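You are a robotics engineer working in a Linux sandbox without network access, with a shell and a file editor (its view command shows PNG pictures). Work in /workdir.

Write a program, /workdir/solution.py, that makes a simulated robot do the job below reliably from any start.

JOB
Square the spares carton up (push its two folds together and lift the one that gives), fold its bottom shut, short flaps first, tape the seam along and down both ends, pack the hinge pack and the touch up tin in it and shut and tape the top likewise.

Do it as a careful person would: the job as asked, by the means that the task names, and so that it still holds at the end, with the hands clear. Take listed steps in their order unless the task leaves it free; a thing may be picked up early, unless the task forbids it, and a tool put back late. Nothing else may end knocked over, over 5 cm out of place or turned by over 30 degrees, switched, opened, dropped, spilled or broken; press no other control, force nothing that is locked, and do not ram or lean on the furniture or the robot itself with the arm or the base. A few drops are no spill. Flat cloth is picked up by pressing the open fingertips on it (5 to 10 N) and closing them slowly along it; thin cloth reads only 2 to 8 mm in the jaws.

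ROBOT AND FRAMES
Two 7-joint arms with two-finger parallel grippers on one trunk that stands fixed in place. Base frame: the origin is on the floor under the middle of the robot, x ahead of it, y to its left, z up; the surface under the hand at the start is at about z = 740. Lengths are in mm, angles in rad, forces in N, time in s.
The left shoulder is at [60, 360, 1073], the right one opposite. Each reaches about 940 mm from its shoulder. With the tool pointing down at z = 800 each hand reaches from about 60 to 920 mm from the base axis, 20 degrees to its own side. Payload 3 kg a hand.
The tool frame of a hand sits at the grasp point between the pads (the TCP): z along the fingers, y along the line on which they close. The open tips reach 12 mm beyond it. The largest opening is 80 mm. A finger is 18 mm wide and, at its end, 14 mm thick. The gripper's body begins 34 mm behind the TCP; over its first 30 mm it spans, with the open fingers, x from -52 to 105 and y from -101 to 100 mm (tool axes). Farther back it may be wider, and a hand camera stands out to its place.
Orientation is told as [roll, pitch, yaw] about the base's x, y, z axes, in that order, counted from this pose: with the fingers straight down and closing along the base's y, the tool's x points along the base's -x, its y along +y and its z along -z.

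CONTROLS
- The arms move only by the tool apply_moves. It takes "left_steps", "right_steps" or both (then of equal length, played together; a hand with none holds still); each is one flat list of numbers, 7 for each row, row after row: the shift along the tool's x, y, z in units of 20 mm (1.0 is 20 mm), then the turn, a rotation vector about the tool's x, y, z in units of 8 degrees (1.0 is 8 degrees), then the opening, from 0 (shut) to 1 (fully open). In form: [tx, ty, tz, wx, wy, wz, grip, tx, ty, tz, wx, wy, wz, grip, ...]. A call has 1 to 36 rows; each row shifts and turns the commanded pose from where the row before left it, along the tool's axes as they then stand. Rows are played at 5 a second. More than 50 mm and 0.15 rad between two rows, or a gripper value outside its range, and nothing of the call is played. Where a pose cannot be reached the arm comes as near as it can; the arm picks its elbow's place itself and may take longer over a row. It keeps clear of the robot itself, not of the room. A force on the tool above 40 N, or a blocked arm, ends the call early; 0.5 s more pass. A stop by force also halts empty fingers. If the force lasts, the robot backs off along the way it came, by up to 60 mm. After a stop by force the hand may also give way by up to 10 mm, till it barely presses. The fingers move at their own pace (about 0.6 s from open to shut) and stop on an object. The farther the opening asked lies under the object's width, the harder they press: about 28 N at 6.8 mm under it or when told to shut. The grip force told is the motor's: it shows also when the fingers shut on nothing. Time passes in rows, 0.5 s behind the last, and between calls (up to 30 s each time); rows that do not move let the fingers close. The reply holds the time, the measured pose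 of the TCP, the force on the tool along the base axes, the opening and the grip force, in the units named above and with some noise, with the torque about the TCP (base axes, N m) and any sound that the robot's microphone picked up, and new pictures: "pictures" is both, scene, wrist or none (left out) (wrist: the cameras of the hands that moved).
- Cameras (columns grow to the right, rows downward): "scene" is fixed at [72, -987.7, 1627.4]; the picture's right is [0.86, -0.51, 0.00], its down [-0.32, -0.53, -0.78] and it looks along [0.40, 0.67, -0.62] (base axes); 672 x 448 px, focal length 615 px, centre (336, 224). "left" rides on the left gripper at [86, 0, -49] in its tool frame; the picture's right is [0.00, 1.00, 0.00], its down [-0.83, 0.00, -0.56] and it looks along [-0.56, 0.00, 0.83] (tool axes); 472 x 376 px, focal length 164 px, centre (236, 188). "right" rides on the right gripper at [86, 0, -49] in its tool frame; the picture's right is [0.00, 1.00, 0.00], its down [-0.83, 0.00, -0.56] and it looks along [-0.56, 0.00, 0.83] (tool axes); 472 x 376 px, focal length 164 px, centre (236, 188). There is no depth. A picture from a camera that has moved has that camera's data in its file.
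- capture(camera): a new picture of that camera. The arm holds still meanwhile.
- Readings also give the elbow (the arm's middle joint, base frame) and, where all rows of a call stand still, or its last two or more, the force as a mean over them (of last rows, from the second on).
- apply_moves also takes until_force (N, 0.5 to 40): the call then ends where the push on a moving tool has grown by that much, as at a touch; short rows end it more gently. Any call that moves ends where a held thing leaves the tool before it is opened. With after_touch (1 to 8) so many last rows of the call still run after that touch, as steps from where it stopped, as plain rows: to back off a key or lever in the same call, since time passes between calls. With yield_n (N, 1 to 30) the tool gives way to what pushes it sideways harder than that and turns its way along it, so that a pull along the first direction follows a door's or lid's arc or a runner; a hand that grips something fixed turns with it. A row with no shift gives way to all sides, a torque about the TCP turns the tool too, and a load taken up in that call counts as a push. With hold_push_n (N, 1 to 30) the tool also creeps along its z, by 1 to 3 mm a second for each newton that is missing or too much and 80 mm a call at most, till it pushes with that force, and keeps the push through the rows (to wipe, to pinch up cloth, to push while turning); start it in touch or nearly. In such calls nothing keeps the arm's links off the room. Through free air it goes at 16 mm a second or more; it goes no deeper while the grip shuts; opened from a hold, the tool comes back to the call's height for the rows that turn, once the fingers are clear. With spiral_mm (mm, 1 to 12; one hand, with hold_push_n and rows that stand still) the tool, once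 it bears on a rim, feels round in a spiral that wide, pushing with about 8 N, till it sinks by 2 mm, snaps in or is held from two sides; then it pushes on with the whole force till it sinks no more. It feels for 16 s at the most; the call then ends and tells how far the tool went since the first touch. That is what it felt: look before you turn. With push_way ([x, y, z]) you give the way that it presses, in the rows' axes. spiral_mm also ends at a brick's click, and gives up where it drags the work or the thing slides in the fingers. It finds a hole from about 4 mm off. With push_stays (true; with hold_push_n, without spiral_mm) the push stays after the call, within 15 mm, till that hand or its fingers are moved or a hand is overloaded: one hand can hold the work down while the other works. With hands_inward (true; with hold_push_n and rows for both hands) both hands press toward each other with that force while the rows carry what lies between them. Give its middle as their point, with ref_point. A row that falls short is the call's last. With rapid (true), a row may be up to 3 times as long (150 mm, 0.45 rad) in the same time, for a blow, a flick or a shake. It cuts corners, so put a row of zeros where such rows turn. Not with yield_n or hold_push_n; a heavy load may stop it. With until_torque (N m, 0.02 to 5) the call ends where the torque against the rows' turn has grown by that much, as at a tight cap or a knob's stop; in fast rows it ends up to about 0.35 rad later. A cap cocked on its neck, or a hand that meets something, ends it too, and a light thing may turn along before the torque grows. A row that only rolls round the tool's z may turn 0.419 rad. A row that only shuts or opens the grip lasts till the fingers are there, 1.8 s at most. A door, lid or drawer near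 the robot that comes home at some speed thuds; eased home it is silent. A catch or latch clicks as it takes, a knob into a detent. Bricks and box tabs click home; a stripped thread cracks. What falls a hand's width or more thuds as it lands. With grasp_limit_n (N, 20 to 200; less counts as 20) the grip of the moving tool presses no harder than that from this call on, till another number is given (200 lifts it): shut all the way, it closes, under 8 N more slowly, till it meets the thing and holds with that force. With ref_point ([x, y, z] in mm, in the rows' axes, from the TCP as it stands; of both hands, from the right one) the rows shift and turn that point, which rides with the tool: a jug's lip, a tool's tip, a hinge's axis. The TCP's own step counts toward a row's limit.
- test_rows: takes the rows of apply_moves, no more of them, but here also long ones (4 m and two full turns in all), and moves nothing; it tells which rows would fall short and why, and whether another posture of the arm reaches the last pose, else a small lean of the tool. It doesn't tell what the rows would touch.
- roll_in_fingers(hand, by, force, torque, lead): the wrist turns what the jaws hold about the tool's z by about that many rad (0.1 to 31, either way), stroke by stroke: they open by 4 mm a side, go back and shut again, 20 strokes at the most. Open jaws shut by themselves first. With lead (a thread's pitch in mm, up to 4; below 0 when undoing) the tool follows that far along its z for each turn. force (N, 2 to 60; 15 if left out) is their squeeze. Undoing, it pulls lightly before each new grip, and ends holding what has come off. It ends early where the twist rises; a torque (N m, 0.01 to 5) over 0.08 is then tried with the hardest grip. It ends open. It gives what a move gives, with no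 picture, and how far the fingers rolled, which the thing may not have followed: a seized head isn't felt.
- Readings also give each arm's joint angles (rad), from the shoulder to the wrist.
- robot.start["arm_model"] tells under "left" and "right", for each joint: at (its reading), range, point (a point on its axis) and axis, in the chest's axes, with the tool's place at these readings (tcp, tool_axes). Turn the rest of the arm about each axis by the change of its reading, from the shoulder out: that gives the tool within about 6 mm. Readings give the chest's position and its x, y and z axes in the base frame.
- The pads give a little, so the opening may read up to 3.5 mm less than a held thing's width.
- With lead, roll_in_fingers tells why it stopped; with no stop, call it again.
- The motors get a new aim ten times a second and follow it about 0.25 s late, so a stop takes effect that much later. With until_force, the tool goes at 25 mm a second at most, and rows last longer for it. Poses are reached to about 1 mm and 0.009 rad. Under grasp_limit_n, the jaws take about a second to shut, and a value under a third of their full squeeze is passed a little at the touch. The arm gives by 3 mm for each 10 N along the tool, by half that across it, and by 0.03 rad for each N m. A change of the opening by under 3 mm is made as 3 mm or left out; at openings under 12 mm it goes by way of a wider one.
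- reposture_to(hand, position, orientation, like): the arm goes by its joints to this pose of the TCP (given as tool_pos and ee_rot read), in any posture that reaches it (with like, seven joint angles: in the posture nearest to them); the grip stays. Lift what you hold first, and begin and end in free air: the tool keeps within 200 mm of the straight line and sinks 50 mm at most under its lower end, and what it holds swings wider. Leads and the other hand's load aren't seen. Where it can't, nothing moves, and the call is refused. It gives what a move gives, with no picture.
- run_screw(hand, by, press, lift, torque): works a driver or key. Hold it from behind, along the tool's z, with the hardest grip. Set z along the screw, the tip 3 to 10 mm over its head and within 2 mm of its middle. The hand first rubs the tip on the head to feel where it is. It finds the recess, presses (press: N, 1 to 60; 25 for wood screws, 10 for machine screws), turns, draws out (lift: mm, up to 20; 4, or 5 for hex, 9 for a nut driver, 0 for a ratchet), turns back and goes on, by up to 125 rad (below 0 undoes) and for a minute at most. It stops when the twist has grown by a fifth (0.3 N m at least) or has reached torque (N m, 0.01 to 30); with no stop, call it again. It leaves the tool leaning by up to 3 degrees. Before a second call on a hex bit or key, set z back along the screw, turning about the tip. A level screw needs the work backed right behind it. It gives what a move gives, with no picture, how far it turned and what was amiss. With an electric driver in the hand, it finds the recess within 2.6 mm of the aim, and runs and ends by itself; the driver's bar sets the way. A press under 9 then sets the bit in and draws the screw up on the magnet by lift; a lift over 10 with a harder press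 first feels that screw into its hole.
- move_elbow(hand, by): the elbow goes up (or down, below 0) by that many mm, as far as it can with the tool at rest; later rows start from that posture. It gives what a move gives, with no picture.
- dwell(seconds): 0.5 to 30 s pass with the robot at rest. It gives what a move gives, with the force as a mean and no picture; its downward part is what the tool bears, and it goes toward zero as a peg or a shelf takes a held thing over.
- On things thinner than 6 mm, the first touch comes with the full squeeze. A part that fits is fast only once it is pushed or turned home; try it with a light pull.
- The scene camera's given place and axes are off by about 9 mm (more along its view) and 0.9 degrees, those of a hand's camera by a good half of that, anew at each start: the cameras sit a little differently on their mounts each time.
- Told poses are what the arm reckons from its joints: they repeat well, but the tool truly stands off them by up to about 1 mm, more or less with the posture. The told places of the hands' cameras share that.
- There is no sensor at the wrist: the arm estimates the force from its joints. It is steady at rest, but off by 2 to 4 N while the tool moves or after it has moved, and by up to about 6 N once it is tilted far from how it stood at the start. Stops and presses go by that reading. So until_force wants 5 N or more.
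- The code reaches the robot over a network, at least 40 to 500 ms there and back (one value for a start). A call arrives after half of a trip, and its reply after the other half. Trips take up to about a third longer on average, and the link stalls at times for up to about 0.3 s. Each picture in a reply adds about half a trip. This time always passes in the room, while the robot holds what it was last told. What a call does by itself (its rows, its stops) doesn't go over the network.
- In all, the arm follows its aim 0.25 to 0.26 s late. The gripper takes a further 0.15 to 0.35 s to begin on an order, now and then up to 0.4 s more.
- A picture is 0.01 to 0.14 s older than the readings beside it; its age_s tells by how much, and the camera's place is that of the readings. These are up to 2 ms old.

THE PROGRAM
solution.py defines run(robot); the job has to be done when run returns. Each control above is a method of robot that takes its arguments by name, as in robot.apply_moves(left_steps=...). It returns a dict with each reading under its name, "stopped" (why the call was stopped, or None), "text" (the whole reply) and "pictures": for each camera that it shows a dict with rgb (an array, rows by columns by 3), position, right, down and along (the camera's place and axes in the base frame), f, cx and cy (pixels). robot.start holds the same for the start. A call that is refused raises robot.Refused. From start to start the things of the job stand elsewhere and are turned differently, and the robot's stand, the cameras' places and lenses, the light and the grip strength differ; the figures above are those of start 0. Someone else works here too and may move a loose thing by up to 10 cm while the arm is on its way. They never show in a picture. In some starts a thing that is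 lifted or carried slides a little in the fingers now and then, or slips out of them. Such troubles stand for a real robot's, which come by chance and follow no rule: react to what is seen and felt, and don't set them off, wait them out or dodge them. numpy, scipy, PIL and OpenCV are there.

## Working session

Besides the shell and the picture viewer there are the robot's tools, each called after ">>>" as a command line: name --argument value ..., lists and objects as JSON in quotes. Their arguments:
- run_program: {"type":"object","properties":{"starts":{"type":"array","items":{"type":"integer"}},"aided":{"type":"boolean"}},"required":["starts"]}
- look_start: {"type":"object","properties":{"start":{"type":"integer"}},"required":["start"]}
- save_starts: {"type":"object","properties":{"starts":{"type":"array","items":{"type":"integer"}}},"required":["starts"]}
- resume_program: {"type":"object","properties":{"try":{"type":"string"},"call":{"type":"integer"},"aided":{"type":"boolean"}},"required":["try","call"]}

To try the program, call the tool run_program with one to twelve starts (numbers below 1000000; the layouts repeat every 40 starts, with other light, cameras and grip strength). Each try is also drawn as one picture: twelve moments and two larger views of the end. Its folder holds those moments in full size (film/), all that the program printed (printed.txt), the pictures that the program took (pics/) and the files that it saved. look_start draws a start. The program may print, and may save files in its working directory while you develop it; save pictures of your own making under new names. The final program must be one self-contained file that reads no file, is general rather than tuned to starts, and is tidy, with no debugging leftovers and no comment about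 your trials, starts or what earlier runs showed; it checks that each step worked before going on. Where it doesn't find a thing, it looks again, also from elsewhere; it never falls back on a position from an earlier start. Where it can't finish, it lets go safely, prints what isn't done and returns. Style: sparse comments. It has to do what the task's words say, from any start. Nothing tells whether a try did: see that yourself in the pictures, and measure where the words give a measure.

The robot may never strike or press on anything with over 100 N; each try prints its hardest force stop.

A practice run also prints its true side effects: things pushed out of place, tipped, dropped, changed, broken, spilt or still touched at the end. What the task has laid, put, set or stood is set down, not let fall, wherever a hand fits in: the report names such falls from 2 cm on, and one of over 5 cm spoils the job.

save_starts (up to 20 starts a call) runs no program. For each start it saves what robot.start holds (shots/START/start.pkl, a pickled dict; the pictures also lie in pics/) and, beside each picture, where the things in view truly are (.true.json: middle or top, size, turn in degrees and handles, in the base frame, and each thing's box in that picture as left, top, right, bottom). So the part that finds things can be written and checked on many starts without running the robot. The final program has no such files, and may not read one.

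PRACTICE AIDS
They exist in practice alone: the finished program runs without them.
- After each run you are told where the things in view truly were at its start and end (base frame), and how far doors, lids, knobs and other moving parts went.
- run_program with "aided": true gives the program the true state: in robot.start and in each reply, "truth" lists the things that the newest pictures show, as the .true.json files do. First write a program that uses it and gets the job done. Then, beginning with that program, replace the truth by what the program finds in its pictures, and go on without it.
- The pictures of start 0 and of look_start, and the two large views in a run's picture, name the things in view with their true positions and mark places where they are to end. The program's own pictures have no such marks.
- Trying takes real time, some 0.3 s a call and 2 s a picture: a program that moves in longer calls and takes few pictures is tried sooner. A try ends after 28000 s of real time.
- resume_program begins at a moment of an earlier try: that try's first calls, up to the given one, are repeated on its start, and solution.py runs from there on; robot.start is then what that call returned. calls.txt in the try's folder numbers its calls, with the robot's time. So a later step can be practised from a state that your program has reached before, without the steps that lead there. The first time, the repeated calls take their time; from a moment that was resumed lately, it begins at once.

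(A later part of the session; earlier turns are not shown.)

```bash
cd /workdir && ls runs/065_start21 runs/065_start21/film; for s in 21 10 23 32; do echo "== $s"; awk '/DROP draw_tape/{n=NR} {a[NR]=$0} END{for(i=n;i<=NR && i<n+28;i++) print a[i]}' runs/065_start$s/out.txt | cut -c1-220; done
```

```text
runs/065_start21:
calls.txt
film
film.png
log.pkl
out.txt
pics
printed.txt
see.pkl
solution.py

runs/065_start21/film:
00_0s.png
01_26s.png
02_62s.png
03_84s.png
04_113s.png
05_172s.png
06_217s.png
07_300s.png
08_373s.png
09_493s.png
10_701s.png
11_764s.png
== 21
DROP draw_tape:1170 10 of 20
#129 draw_tape:1170 t327 L[522 12 923] F[1 2 16] w48.9 R[634 -142 1045] F[-3 -2 -1] w0.0 bbf=90 btf=10 fbf=90 ftf=-6 lbf=90 lw=90 rbf=90 heard: thud
Could not tape: the hand is empty.
#130 back_off:586 t331 L[491 13 1040] F[-1 1 2] R[634 -142 1045] F[-2 -2 -2] bbf=51 btf=1 fbf=51 lbf=87 lw=90 rbf=87 
#131 search:776 t336 L[560 322 1060] F[-1 1 1] R[559 -279 1059] F[1 0 -3] bbf=51 btf=1 fbf=51 lbf=87 lw=90 rbf=87 
#132 search:777 t338 R[634 -142 1009] F[-2 1 -2] bbf=51 btf=1 fbf=51 lbf=87 lw=90 rbf=87 
#133 search:777 t341 R[634 -142 1011] F[0 0 -2] bbf=51 btf=1 fbf=51 lbf=87 lw=90 rbf=87 
   SEE tape gun q0.58 [ 827.7 -107.   182.3] {} err [-5.3 28.  -0.7]
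#134 see_carton:763 t354 L[593 137 1076] F[-2 2 0] R[595 -113 1076] F[3 -2 -4] bbf=51 btf=1 fbf=51 lbf=87 lw=90 rbf=87 
   SEE spares carton q0.87 [571.6   6.4  -4. ] {'corner': 89, 'bottom_short': 85, 'bottom_long': 52, 'long_skew': 0} err [-0.4  1.9 -0. ]
#135 raise_elbow:593 t356 L[593 137 1076] F[-1 1 0] R[595 -113 1076] F[0 -1 -4] bbf=51 btf=1 fbf=51 lbf=87 lw=90 rbf=87 
STEP retrieve_gun rim [ 827.7 -107.   182.3]
#136 retrieve_gun:915 t361 R[778 -174 983] F[-1 -1 -2] bbf=51 btf=1 fbf=51 lbf=87 lw=90 rbf=87 right hand out of reach, approached as far as the arm can: row 20 (row 20: the arm is stretched; short by 5.0 mm and 0.017 ra
#137 retrieve_gun:915 t362 R[778 -174 982] F[2 -0 -2] bbf=51 btf=1 fbf=51 lbf=87 lw=90 rbf=87 right hand out of reach, approached as far as the arm can: row 1 (row 1: the arm is stretched; short by 12.0 mm and 0.07 rad)
#138 retrieve_gun:915 t362 R[778 -174 982] F[0 0 -3] bbf=51 btf=1 fbf=51 lbf=87 lw=90 rbf=87 right hand out of reach, approached as far as the arm can: row 1 (row 1: the arm is stretched; short by 14.0 mm and 0.087 rad)
Could not retrieve gun: a pose is out of reach.
#139 retrace:576 t367 L[594 136 1076] F[-0 1 1] R[594 -113 1075] F[-1 0 -2] bbf=51 btf=1 fbf=51 lbf=87 lw=90 rbf=87 
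#140 back_off:586 t369 L[594 137 1076] F[-0 0 1] R[594 -113 1075] F[-0 1 -1] bbf=51 btf=1 fbf=51 lbf=87 lw=90 rbf=87 
#141 search:776 t371 L[561 322 1060] F[-0 2 1] R[560 -278 1059] F[-0 2 -3] bbf=51 btf=1 fbf=51 lbf=87 lw=90 rbf=87 
#142 search:777 t373 R[800 -115 1010] F[-0 -1 -4] bbf=51 btf=1 fbf=51 lbf=87 lw=90 rbf=87 
#143 search:777 t377 R[801 -115 1010] F[1 -1 -4] bbf=51 btf=1 fbf=51 lbf=87 lw=90 rbf=87 
   SEE tape gun q0.61 [ 830.4 -106.9  181.3] {} err [-2.6 28.1 -1.7]
#144 see_carton:763 t390 L[572 132 1074] F[-0 2 1] R[571 -120 1075] F[1 0 -3] bbf=51 btf=1 fbf=51 lbf=87 lw=90 rbf=87 
   SEE spares carton q0.86 [572.1   6.3  -4. ] {'corner': 89, 'bottom_short': 83, 'bottom_long': 52, 'long_skew': 0} err [ 0.1  1.8 -0. ]
STEP retrieve_gun rim [ 830.4 -106.9  181.3]
#145 retrieve_gun:915 t395 R[780 -175 982] F[0 -0 -2] bbf=51 btf=1 fbf=51 lbf=87 lw=90 rbf=87 right hand out of reach, approached as far as the arm can: row 21 (row 21: the arm is stretched; short by 6.0 mm and 0.035 rad
#146 retrieve_gun:915 t396 R[780 -175 982] F[1 -1 -3] bbf=51 btf=1 fbf=51 lbf=87 lw=90 rbf=87 right hand out of reach, approached as far as the arm can: row 1 (row 1: the arm is stretched; short by 12.0 mm and 0.07 rad)
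#147 retrieve_gun:915 t397 R[779 -175 981] F[2 -2 -4] bbf=51 btf=1 fbf=51 lbf=87 lw=90 rbf=87 right hand out of reach, approached as far as the arm can: row 1 (row 1: the arm is stretched; short by 14.0 mm and 0.087 rad)
== 10
DROP draw_tape:1170 18 of 25
#146 draw_tape:1170 t416 L[558 -35 924] F[1 1 19] w50.0 R[691 -165 1119] F[-1 -3 1] w0.0 bbf=90 btf=-3 fbf=90 ftf=5 lbf=90 lw=90 rbf=90 heard: thud
Could not tape: the hand is empty.
#147 back_off:586 t420 L[527 -34 1039] F[1 -2 0] R[691 -165 1118] F[-1 -4 2] bbf=51 fbf=51 ftf=2 lbf=87 lw=90 rbf=87 
#148 search:776 t426 L[594 265 1060] F[-1 -1 -1] R[596 -335 1060] F[-0 0 -1] bbf=51 fbf=51 ftf=2 lbf=87 lw=90 rbf=87 
#149 search:777 t428 R[692 -164 1009] F[0 -0 -0] bbf=51 fbf=51 ftf=2 lbf=87 lw=90 rbf=87 
#150 search:777 t431 R[690 -166 1010] F[0 -0 -1] bbf=51 fbf=51 ftf=2 lbf=87 lw=90 rbf=87 
   SEE tape gun q0.59 [ 971.  -147.6 -190.4] {} err [ 3.  26.4 -0.4]
#151 see_carton:763 t444 L[630 91 1076] F[0 1 2] R[631 -160 1076] F[0 -1 -1] bbf=51 fbf=51 ftf=2 lbf=87 lw=90 rbf=87 
   SEE spares carton q0.88 [626.1 -36.2  -2.1] {'corner': 90, 'bottom_short': 92, 'bottom_long': 53, 'long_skew': 0} err [-1.4  1.8 -0.1]
#152 raise_elbow:593 t447 L[630 91 1075] F[1 0 -1] R[631 -160 1076] F[-1 0 -2] bbf=51 fbf=51 ftf=2 lbf=87 lw=90 rbf=87 
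#153 raise_elbow:593 t450 L[630 91 1075] F[1 0 1] R[631 -159 1077] F[-0 -0 -1] bbf=51 fbf=51 ftf=2 lbf=87 lw=90 rbf=87 
STEP retrieve_gun rim [ 971.  -147.6 -190.4]
#154 retrieve_gun:915 t454 R[813 -254 1002] F[-0 -1 -1] bbf=51 fbf=51 ftf=2 lbf=87 lw=90 rbf=87 right hand out of reach, approached as far as the arm can: row 17 (row 17: the arm is stretched; short by 21.0 mm and 0.105 
Could not retrieve gun: a pose is out of reach.
#155 retrace:576 t458 L[630 91 1075] F[1 -1 1] R[630 -159 1076] F[-0 -1 -0] bbf=51 fbf=51 ftf=2 lbf=87 lw=90 rbf=87 
#156 back_off:586 t460 L[630 91 1075] F[1 -0 0] R[630 -160 1076] F[-0 -1 0] bbf=51 fbf=51 ftf=2 lbf=87 lw=90 rbf=87 
#157 search:776 t462 L[594 265 1060] F[0 -1 0] R[595 -336 1060] F[1 -0 -2] bbf=51 fbf=51 ftf=2 lbf=87 lw=90 rbf=87 
#158 search:777 t464 R[819 -182 1010] F[-0 -2 -1] bbf=51 fbf=51 ftf=2 lbf=87 rbf=87 
#159 search:777 t468 R[820 -183 1010] F[1 -2 -1] bbf=51 fbf=51 ftf=2 lbf=87 rbf=87 
   SEE tape gun q0.64 [ 971.9 -147.9 -190.2] {} err [ 3.9 26.1 -0.2]
#160 see_carton:763 t482 L[626 88 1074] F[1 0 1] R[627 -162 1075] F[1 -1 -1] bbf=51 fbf=51 ftf=2 lbf=87 lw=90 rbf=87 
   SEE spares carton q0.87 [626.  -36.4  -2.2] {'corner': 90, 'bottom_short': 92, 'bottom_long': 53, 'long_skew': 1} err [-1.5  1.6 -0.2]
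STEP retrieve_gun rim [ 971.9 -147.9 -190.2]
#161 retrieve_gun:915 t486 R[812 -253 1002] F[-0 -0 -0] bbf=51 fbf=51 ftf=2 lbf=87 lw=90 rbf=87 right hand out of reach, approached as far as the arm can: row 17 (row 17: the arm is stretched; short by 23.0 mm and 0.105 
Could not retrieve gun: a pose is out of reach.
#162 retrace:576 t490 L[626 88 1074] F[2 1 0] R[626 -162 1076] F[1 -0 -1] bbf=51 fbf=51 ftf=2 lbf=87 lw=90 rbf=87 
#163 back_off:586 t492 L[626 88 1074] F[1 1 1] R[626 -162 1075] F[0 -0 -1] bbf=51 fbf=51 ftf=2 lbf=87 lw=90 rbf=87 
== 23
DROP draw_tape:1170 20 of 21
#94 draw_tape:1170 t281 L[541 -35 923] F[-2 1 14] w49.0 R[794 -52 1113] F[1 1 2] w0.0 bbf=90 btf=-5 fbf=90 ftf=8 lbf=90 lw=90 rbf=90 rtf=1 heard: thud
Could not tape: the hand is empty.
#95 back_off:586 t285 L[510 -34 1040] F[-2 -2 -1] R[795 -52 1112] F[1 1 2] bbf=51 fbf=51 ftf=2 lbf=87 lw=90 rbf=87 rtf=1 
#96 search:776 t291 L[574 190 1055] F[-2 0 0] R[652 -253 1073] F[1 2 2] bbf=51 fbf=51 ftf=2 lbf=87 lw=90 rbf=87 rtf=1 right hand out of reach, approached as far as the arm can: row 18 (row 18: joint 5, 6 at its end (1 is
#97 see_carton:763 t292 L[580 177 1059] F[-4 -1 1] R[651 -252 1073] F[0 1 1] bbf=51 fbf=51 ftf=2 lbf=87 lw=90 rbf=87 rtf=1 right hand out of reach, approached as far as the arm can: row 1 (row 1: joint 5, 6 at its end (1
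#98 see_carton:763 t294 L[582 169 1061] F[-3 3 1] R[651 -252 1074] F[1 1 1] bbf=51 fbf=51 ftf=2 lbf=87 lw=90 rbf=87 rtf=1 right hand out of reach, approached as far as the arm can: row 1 (row 1: joint 5, 6 at its end (1 
#99 see_carton:763 t296 L[585 163 1062] F[-1 2 2] R[650 -251 1074] F[0 0 1] bbf=51 fbf=51 ftf=2 lbf=87 lw=90 rbf=87 rtf=1 right hand out of reach, approached as far as the arm can: row 1 (row 1: joint 5, 6 at its end (1 
#100 see_carton:763 t298 L[588 154 1064] F[-1 2 1] R[649 -250 1075] F[0 1 1] bbf=51 fbf=51 ftf=2 lbf=87 lw=90 rbf=87 rtf=1 right hand out of reach, approached as far as the arm can: row 1 (row 1: joint 5, 6 at its end (1
#101 see_carton:763 t299 L[591 148 1065] F[-0 2 -0] R[648 -250 1075] F[1 1 1] bbf=51 fbf=51 ftf=2 lbf=87 lw=90 rbf=87 rtf=1 right hand out of reach, approached as far as the arm can: row 1 (row 1: joint 5, 6 at its end (
#102 see_carton:763 t301 L[594 139 1068] F[-2 2 2] R[647 -249 1076] F[0 0 0] bbf=51 fbf=51 ftf=2 lbf=87 lw=90 rbf=87 rtf=1 right hand out of reach, approached as far as the arm can: row 1 (row 1: joint 5, 6 at its end (1
#103 see_carton:763 t302 L[597 133 1069] F[-0 2 2] R[646 -249 1075] F[0 1 1] bbf=51 fbf=51 ftf=2 lbf=87 lw=90 rbf=87 rtf=1 right hand out of reach, approached as far as the arm can: row 1 (row 1: joint 5, 6 at its end (1
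#104 see_carton:763 t303 L[599 127 1070] F[-1 1 0] R[645 -247 1077] F[0 1 1] bbf=51 fbf=51 ftf=2 lbf=87 lw=90 rbf=87 rtf=1 right hand out of reach, approached as far as the arm can: row 1 (row 1: joint 5, 6 at its end (1
#105 see_carton:763 t305 L[601 122 1071] F[-1 3 2] R[645 -247 1077] F[0 1 1] bbf=51 fbf=51 ftf=2 lbf=87 lw=90 rbf=87 rtf=1 right hand out of reach, approached as far as the arm can: row 1 (row 1: joint 5, 6 at its end (1
#106 back_off:586 t307 L[601 122 1071] F[-1 3 2] R[645 -247 1077] F[0 1 1] bbf=51 fbf=51 ftf=2 lbf=87 lw=90 rbf=87 rtf=1 
Stopped, as a pose is out of reach. Still to do: shut and tape the bottom, pack the hinge pack, pack the touch up tin, shut and tape the top, put the tape gun back.
== 32
DROP draw_tape:1170 19 of 20
#94 draw_tape:1170 t254 L[519 -27 924] F[-1 1 16] R[773 -45 1114] F[2 -2 -1] w0.0 bbf=90 btf=-2 fbf=90 ftf=4 lbf=90 lw=90 rbf=90 heard: thud
Could not tape: the hand is empty.
#95 back_off:586 t258 L[489 -26 1040] F[-0 0 0] R[773 -45 1114] F[1 -1 -1] bbf=51 fbf=51 ftf=1 lbf=87 lw=90 rbf=87 
#96 search:776 t264 L[541 192 1055] F[-1 1 0] R[622 -251 1077] F[1 -1 2] bbf=51 fbf=51 ftf=1 lbf=87 lw=90 rbf=87 right hand out of reach, approached as far as the arm can: row 18 (row 18: joint 5, 6 at its end (1 is at t
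#97 see_carton:763 t264 L[548 179 1058] F[0 0 0] R[622 -250 1077] F[1 -1 1] bbf=51 fbf=51 ftf=1 lbf=87 lw=90 rbf=87 right hand out of reach, approached as far as the arm can: row 1 (row 1: joint 5, 6 at its end (1 is at 
#98 see_carton:763 t265 L[552 172 1060] F[0 1 1] R[621 -249 1077] F[0 -1 1] bbf=51 fbf=51 ftf=1 lbf=87 lw=90 rbf=87 right hand out of reach, approached as far as the arm can: row 1 (row 1: joint 5, 6 at its end (1 is at 
#99 see_carton:763 t266 L[555 166 1061] F[-0 1 0] R[620 -249 1078] F[1 -1 0] bbf=51 fbf=51 ftf=1 lbf=87 lw=90 rbf=87 right hand out of reach, approached as far as the arm can: row 1 (row 1: joint 5, 6 at its end (1 is at
#100 see_carton:763 t267 L[560 159 1063] F[-1 -0 0] R[620 -248 1078] F[1 -1 0] bbf=51 fbf=51 ftf=1 lbf=87 lw=90 rbf=87 right hand out of reach, approached as far as the arm can: row 1 (row 1: joint 5, 6 at its end (1 is 
#101 see_carton:763 t268 L[563 152 1065] F[0 0 1] R[619 -247 1078] F[1 -2 1] bbf=51 fbf=51 ftf=1 lbf=87 lw=90 rbf=87 right hand out of reach, approached as far as the arm can: row 1 (row 1: joint 5, 6 at its end (1 is at
#102 see_carton:763 t269 L[566 145 1067] F[1 1 0] R[618 -247 1079] F[2 -2 1] bbf=51 fbf=51 ftf=1 lbf=87 lw=90 rbf=87 right hand out of reach, approached as far as the arm can: row 1 (row 1: joint 5, 6 at its end (1 is at
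#103 see_carton:763 t270 L[571 139 1068] F[-1 0 0] R[618 -246 1079] F[1 -1 1] bbf=51 fbf=51 ftf=1 lbf=87 lw=90 rbf=87 right hand out of reach, approached as far as the arm can: row 1 (row 1: joint 5, 6 at its end (1 is a
#104 see_carton:763 t271 L[573 133 1070] F[-1 0 1] R[616 -246 1079] F[2 -1 0] bbf=51 fbf=51 ftf=1 lbf=87 lw=90 rbf=87 right hand out of reach, approached as far as the arm can: row 1 (row 1: joint 5, 6 at its end (1 is a
#105 see_carton:763 t272 L[576 128 1072] F[-0 0 1] R[616 -244 1080] F[1 -1 1] bbf=51 fbf=51 ftf=1 lbf=87 lw=90 rbf=87 right hand out of reach, approached as far as the arm can: row 1 (row 1: joint 5, 6 at its end (1 is a
#106 back_off:586 t274 L[576 128 1072] F[-0 0 1] R[616 -244 1080] F[2 -1 0] bbf=51 fbf=51 ftf=1 lbf=87 lw=90 rbf=87 
Stopped, as a pose is out of reach. Still to do: shut and tape the bottom, pack the hinge pack, pack the touch up tin, shut and tape the top, put the tape gun back.
```

```bash
cd /workdir && cat src/a_base.py src/b_shapes.py
```

```text
"""Squares up the spares carton, tapes its bottom, packs it and tapes its top.

Lengths are in mm and angles in degrees, in the base frame unless said otherwise.
"""
import collections
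import contextlib
import copy
import functools
import itertools
import re

import cv2
import numpy as np
from scipy.spatial.transform import Rotation

TABLE = 740.0
HANDS = ("left", "right")
X, Y, Z = np.eye(3)
DOWN = np.diag([-1.0, 1.0, -1.0])


class Trouble(Exception):
    """A step did not work."""


class Blocked(Trouble):
    """A hand could not go where it was sent."""


def vec(*values):
    return np.array(values, float)


def sin(angle):
    return np.sin(np.radians(angle))


def cos(angle):
    return np.cos(np.radians(angle))


def rot(axis, angle):
    x, y, z = axis
    cross = np.array([[0, -z, y], [z, 0, -x], [-y, x, 0]])
    return np.eye(3) + sin(angle) * cross + (1 - cos(angle)) * cross @ cross


def wrap(angle, period=360):
    return (angle + period / 2) % period - period / 2


def ramp(value, zero, one):
    return np.clip((value - zero) / (one - zero), 0, 1)


def block(xs, ys, zs):
    return np.array(list(itertools.product(xs, ys, zs)), float)


def drum(x, y, radius, zs):
    return np.array([(x + radius * cos(a), y + radius * sin(a), z) for a in range(0, 360, 15) for z in zs])


# ---------------------------------------------------------------- the things

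class Thing:
    """Convex parts with a colour each, and the figures that place them on the table."""

    def __init__(self, name, parts=(), period=360, **rests):
        self.name, self.own_parts, self.period = name, parts, period
        self.rests = rests or {"base": np.eye(3)}
        self.rest = next(iter(self.rests))
        self.x = self.y = self.z = self.yaw = 0.0

    def at(self, x=0.0, y=0.0, z=0.0):
        return vec(self.x, self.y, TABLE + self.z) + rot(Z, self.yaw) @ vec(x, y, z)

    def parts(self):
        return self.own_parts

    def shape(self):
        parts = [(colour, corners @ self.rests[self.rest].T) for colour, corners in self.parts()]
        lowest = min(corners[:, 2].min() for _, corners in parts)
        return [(colour, corners - lowest * Z) for colour, corners in parts]

    def size(self):
        return np.ptp(np.concatenate([corners for _, corners in self.shape()]), axis=0)

    def solids(self):
        turn, origin = rot(Z, self.yaw), self.at()
        return [(colour, corners @ turn.T + origin) for colour, corners in self.shape()]


class Carton(Thing):
    """Own axes: x along the long walls, y across them, z toward the bottom flaps."""

    LENGTH, WIDTH, CARD, FLAP = 200.0, 140.0, 3.5, 70.0
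    SHORT_HINGE, LONG_HINGE = 44.0, 48.0
    FLAT, SQUARED = 18, 55

    def __init__(self):
        super().__init__("spares carton", period=180, side=rot(X, 90), top=np.eye(3), end=rot(Y, 90), bottom=rot(Y, 180))
        self.corner = 2.0
        self.bottom_short = self.bottom_long = self.top_short = self.top_long = 0.0
        self.long_skew = 0.0
        self.creased = self.taped = ()

    def parts(self):
        along = vec(self.LENGTH / 2, 0, 0)
        across = self.WIDTH / 2 * vec(cos(self.corner), sin(self.corner), 0)
        panels = []
        for middle, half, skew in ((-across, along, 1), (along, across, 0), (across, -along, -1), (-along, -across, 0)):
            size = np.linalg.norm(half)
            axes = np.array([half / size, np.cross(half / size, Z), Z])
            hinge = self.LONG_HINGE if skew else self.SHORT_HINGE
            folds = (self.bottom_long, self.top_long) if skew else (self.bottom_short, self.top_short)
            panels.append(middle + block((-size, size), (0, self.CARD), (-hinge, hinge)) @ axes)
            flap = block((3 - size, size - 3), (-self.CARD / 2, self.CARD / 2), (0, self.FLAP))
            for end, fold in zip((1, -1), folds):
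                fold += skew * self.long_skew * (end * self.rests[self.rest][2, 2] > 0.5)
                folded = flap @ rot(X, fold).T + vec(0, self.CARD / 2, hinge)
                panels.append(middle + folded * vec(1, 1, end) @ axes)
        return [("card", panel) for panel in panels]

    def middle(self):
        return self.at(z=-min((corners @ self.rests[self.rest][2]).min() for _, corners in self.parts()))

    def gap_to(self, point):
        along, across, _ = np.abs(rot(Z, -self.yaw) @ (point - self.at()))
        return np.hypot(max(0, along - self.LENGTH / 2), max(0, across - self.WIDTH / 2))

    def holds(self, thing):
        return self.rest == "bottom" and self.gap_to(thing.at()) == 0


def hinge_pack():
    return Thing("hinge pack", [("pack", block((-24.7, 24.7), (-44.5, 44.5), (-19.25, 19.25)))], period=180,
                 base=np.eye(3), side=rot(Y, 90))


def touch_up_tin():
    return Thing("touch up tin", [("tin", drum(0, 0, 28, (-28, 28)))], period=180, base=np.eye(3), side=rot(Y, 90))


class Gun(Thing):
    """Own axes: x along the handle toward the nose, z from the side plate along the roll's axle."""

    ROLL, ROLLER, BUTT = vec(130.4, 26.6, 29), vec(235, -33.5, 29), -59
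    LEANS = {"base": (0, 0), "rim": (-20, -90), "poised": (25, -90), "face": (-4, -180), "belly": (-7, 90)}
    TIPPED = {"base": (0, 0), "rim": (-12, -48), "poised": (-12, -48), "face": (25, -92), "belly": (5, 48)}

    def __init__(self):
        super().__init__("tape gun", **{rest: self.attitude(0, *lean) for rest, lean in self.LEANS.items()})

    @staticmethod
    def attitude(yaw, pitch, roll):
        return rot(Z, yaw) @ rot(Y, pitch) @ rot(X, roll)

    def heading(self):
        """The yaw, within the range that the right wrist can turn through."""
        return wrap(self.yaw - 45) + 45

    def parts(self):
        nose = np.r_[drum(*self.ROLLER[:2], 12, (0, 58)), block((168, 174), (60, 66), (0, 54)), block((50, 130), (-24, -16), [0])]
        hub = "blue", drum(*self.ROLL[:2], 38, (53.5, 54.5))
        plate = None, np.r_[block((53, 175), (-18, 40), [0]), drum(*self.ROLLER[:2], 12, [0])]
        handle = block((self.BUTT, 71), (-10.8, 10.8), (15, 43))
        uppermost = [hub] if self.rest == "base" else [plate, (None, handle)]
        return [("blue", handle), *uppermost, ("orange", drum(*self.ROLL[:2], 54, (4.5, 53.5))), (None, nose)]
```

```bash
cd /workdir && cat dev/slips.py; python3 dev/slips.py 47 2>&1 | tail -60 | cut -c1-220
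```

```text
import glob,re,sys,os
import numpy as np
for d in sorted(glob.glob('/workdir/runs/*')):
    if int(d.split('/')[-1][:3])<int(sys.argv[1]) or not os.path.exists(d+'/out.txt'): continue
    last={}; t0={}
    txt=open(d+'/out.txt').read()
    if 'REPLAY' in txt: continue
    for l in txt.split('\n'):
        m=re.match(r'#(\d+) (\w+):\d+ t(\d+)',l)
        if not m: continue
        t=int(m[3])
        for k,pat in (('gun',r'in\[([^\]]*)\] p(\S+) d(\S+)'),('item',r'in\[([^\]]*)\] t(\S+)()')):
            g=re.search(pat,l)
            if k=='item' and m[2] not in('pick','set_aside','put_in'): last.pop(k,0); continue
            if g:
                v=np.array(g[1].split(),float)
                if k not in last: t0[k]=t
                elif np.linalg.norm(v-last[k])>(6 if k=='gun' else 4) : print(d.split('/')[-1],k,'#'+m[1],m[2],f'+{t-t0[k]}s',last[k],'->',g[0])
                last[k]=v
            elif k in last and (('R[' in l and k=='gun') or k=='item'):
                if 'left the tool' in l or (k=='gun' and m[2] not in('put_gun_back','turn_gun_over') and ' w2' not in l.split('R[')[1]): print(d.split('/')[-1],k,'#'+m[1],m[2],f'+{t-t0[k]}s LOST',re.findall(r'row \d+',l),re.findall('R\[[^\]]*\]' if k=='gun' else 'L\[[^\]]*\]',l))
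                if not(k=='gun' and ' w2' in l.split('R[')[1]): last.pop(k)
053_start10 gun #140 draw_tape +28s [56.  8. -1.] -> in[55 1 -1] p-0 d0
053_start10 gun #290 draw_tape +28s [54. 11. -1.] -> in[53 1 -2] p1 d1
053_start2 gun #94 take_gun +3s [58.  0. -1.] -> in[57 0 14] p0 d-4
053_start30 item #13 set_aside +2s LOST ['row 4'] ['L[856 68 863]']
053_start30 gun #124 draw_tape +17s LOST ['row 4'] ['R[713 -444 1081]']
058_start40 gun #164 draw_tape +29s [60. 10. -0.] -> in[58 2 -0] p1 d1
058_start40 gun #312 draw_tape +33s [57. 13. -1.] -> in[56 1 -1] p-0 d1
059_start11 item #186 put_in +9s [-6. -0. 18.] -> in[-3 0 21] t2
059_start11 item #200 put_in +2s LOST ['row 5'] ['L[746 221 906]']
059_start19 gun #94 take_gun +4s LOST ['row 14'] ['R[771 -512 864]']
059_start19 gun #280 retrace +20s LOST [] ['R[691 -474 964]']
059_start19 gun #301 retrace +20s LOST [] ['R[713 -496 947]']
059_start19 gun #322 retrace +21s LOST [] ['R[708 -488 952]']
059_start19 gun #343 retrace +20s LOST [] ['R[683 -462 972]']
059_start19 gun #364 retrace +21s LOST [] ['R[706 -487 951]']
059_start8 gun #105 draw_tape +29s [60.  7.  1.] -> in[59 0 1] p0 d-1
059_start8 gun #249 draw_tape +29s [59.  7. -1.] -> in[59 0 -1] p-0 d-0
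060_start19 item #14 set_aside +3s LOST ['row 3'] ['L[798 114 862]']
060_start19 item #27 set_aside +1s LOST ['row 4'] ['L[798 86 862]']
060_start19 item #205 put_in +2s LOST ['row 5'] ['L[539 275 910]']
060_start19 item #219 put_in +9s [-4. -0. 19.] -> in[-4 1 24] t2
060_start19 item #234 put_in +5s LOST ['row 3'] ['L[772 169 978]']
060_start20 gun #265 draw_tape +30s [57.  8. -1.] -> in[55 1 -0] p1 d-0
060_start22 item #180 put_in +4s LOST ['row 9'] ['L[574 184 964]']
060_start22 gun #260 take_gun +3s LOST ['row 9'] ['R[688 -432 833]']
061_start24 gun #249 draw_tape +20s [60. -0. -1.] -> in[-27 -0 -0] p-0 d-1
061_start24 gun #270 put_gun_back +14s LOST ['row 13'] ['R[653 -485 826]']
061_start24 gun #306 take_gun +3s LOST ['row 12'] ['R[671 -475 853]']
061_start25 gun #96 take_gun +1s LOST ['row 7'] ['R[726 -565 820]']
061_start32 gun #104 draw_tape +26s [58.  7.  0.] -> in[56 1 0] p1 d-1
061_start34 gun #107 draw_tape +27s [57.  6.  1.] -> in[56 0 0] p0 d-0
061_start34 gun #257 draw_tape +37s [54. 14. -3.] -> in[53 0 -2] p-0 d1
061_start37 gun #94 draw_tape +28s [58.  9. -0.] -> in[58 1 -1] p1 d0
061_start37 gun #238 draw_tape +26s [60.  7. -1.] -> in[59 0 -0] p-0 d-0
065_start10 gun #129 take_gun +9s LOST [] ['R[730 -481 889]']
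065_start10 gun #146 draw_tape +24s LOST [] ['R[691 -165 1119]']
065_start15 gun #123 draw_tape +22s LOST [] ['R[593 -399 906]']
065_start15 gun #133 retrieve_gun +9s LOST [] ['R[635 -474 769]']
065_start15 gun #146 take_gun +9s LOST [] ['R[664 -548 859]']
065_start15 item #268 put_in +5s LOST ['row 5'] ['L[590 212 963]']
065_start15 gun #354 draw_tape +24s [58.  0. -1.] -> in[30 -3 -0] p-5 d1
065_start15 gun #402 take_gun +3s LOST ['row 9'] ['R[699 -529 831]']
065_start15 gun #413 take_gun +6s LOST [] ['R[710 -487 816]']
065_start21 gun #129 draw_tape +22s LOST [] ['R[634 -142 1045]']
065_start23 gun #94 draw_tape +27s LOST [] ['R[794 -52 1113]']
065_start3 gun #249 draw_tape +21s LOST [] ['R[594 -354 898]']
065_start3 gun #260 retrieve_gun +8s LOST [] ['R[677 -320 769]']
065_start3 gun #278 draw_tape +21s LOST [] ['R[595 -373 898]']
065_start3 gun #289 retrieve_gun +8s LOST [] ['R[677 -318 769]']
065_start30 gun #128 draw_tape +22s LOST [] ['R[595 -480 901]']
065_start30 gun #138 retrieve_gun +9s LOST [] ['R[657 -520 769]']
065_start30 gun #151 take_gun +11s LOST [] ['R[595 -602 894]']
065_start30 gun #162 retrieve_gun +8s LOST [] ['R[658 -520 769]']
065_start30 item #260 put_in +8s [-4.  0. 18.] -> in[-5 0 23] t2
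065_start30 gun #333 draw_tape +23s [59. -0. -0.] -> in[-22 5 8] p-14 d-0
065_start30 gun #334 draw_tape +26s [-22.   5.   8.] -> in[-26 0 7] p-0 d-3
065_start30 gun #355 take_gun +9s LOST [] ['R[747 -567 875]']
065_start30 gun #378 draw_tape +28s [58.  6. -1.] -> in[57 0 -2] p1 d0
065_start32 gun #94 draw_tape +24s LOST [] ['R[773 -45 1114]']
065_start40 gun #122 take_gun +8s LOST [] ['R[698 -561 864]']
```

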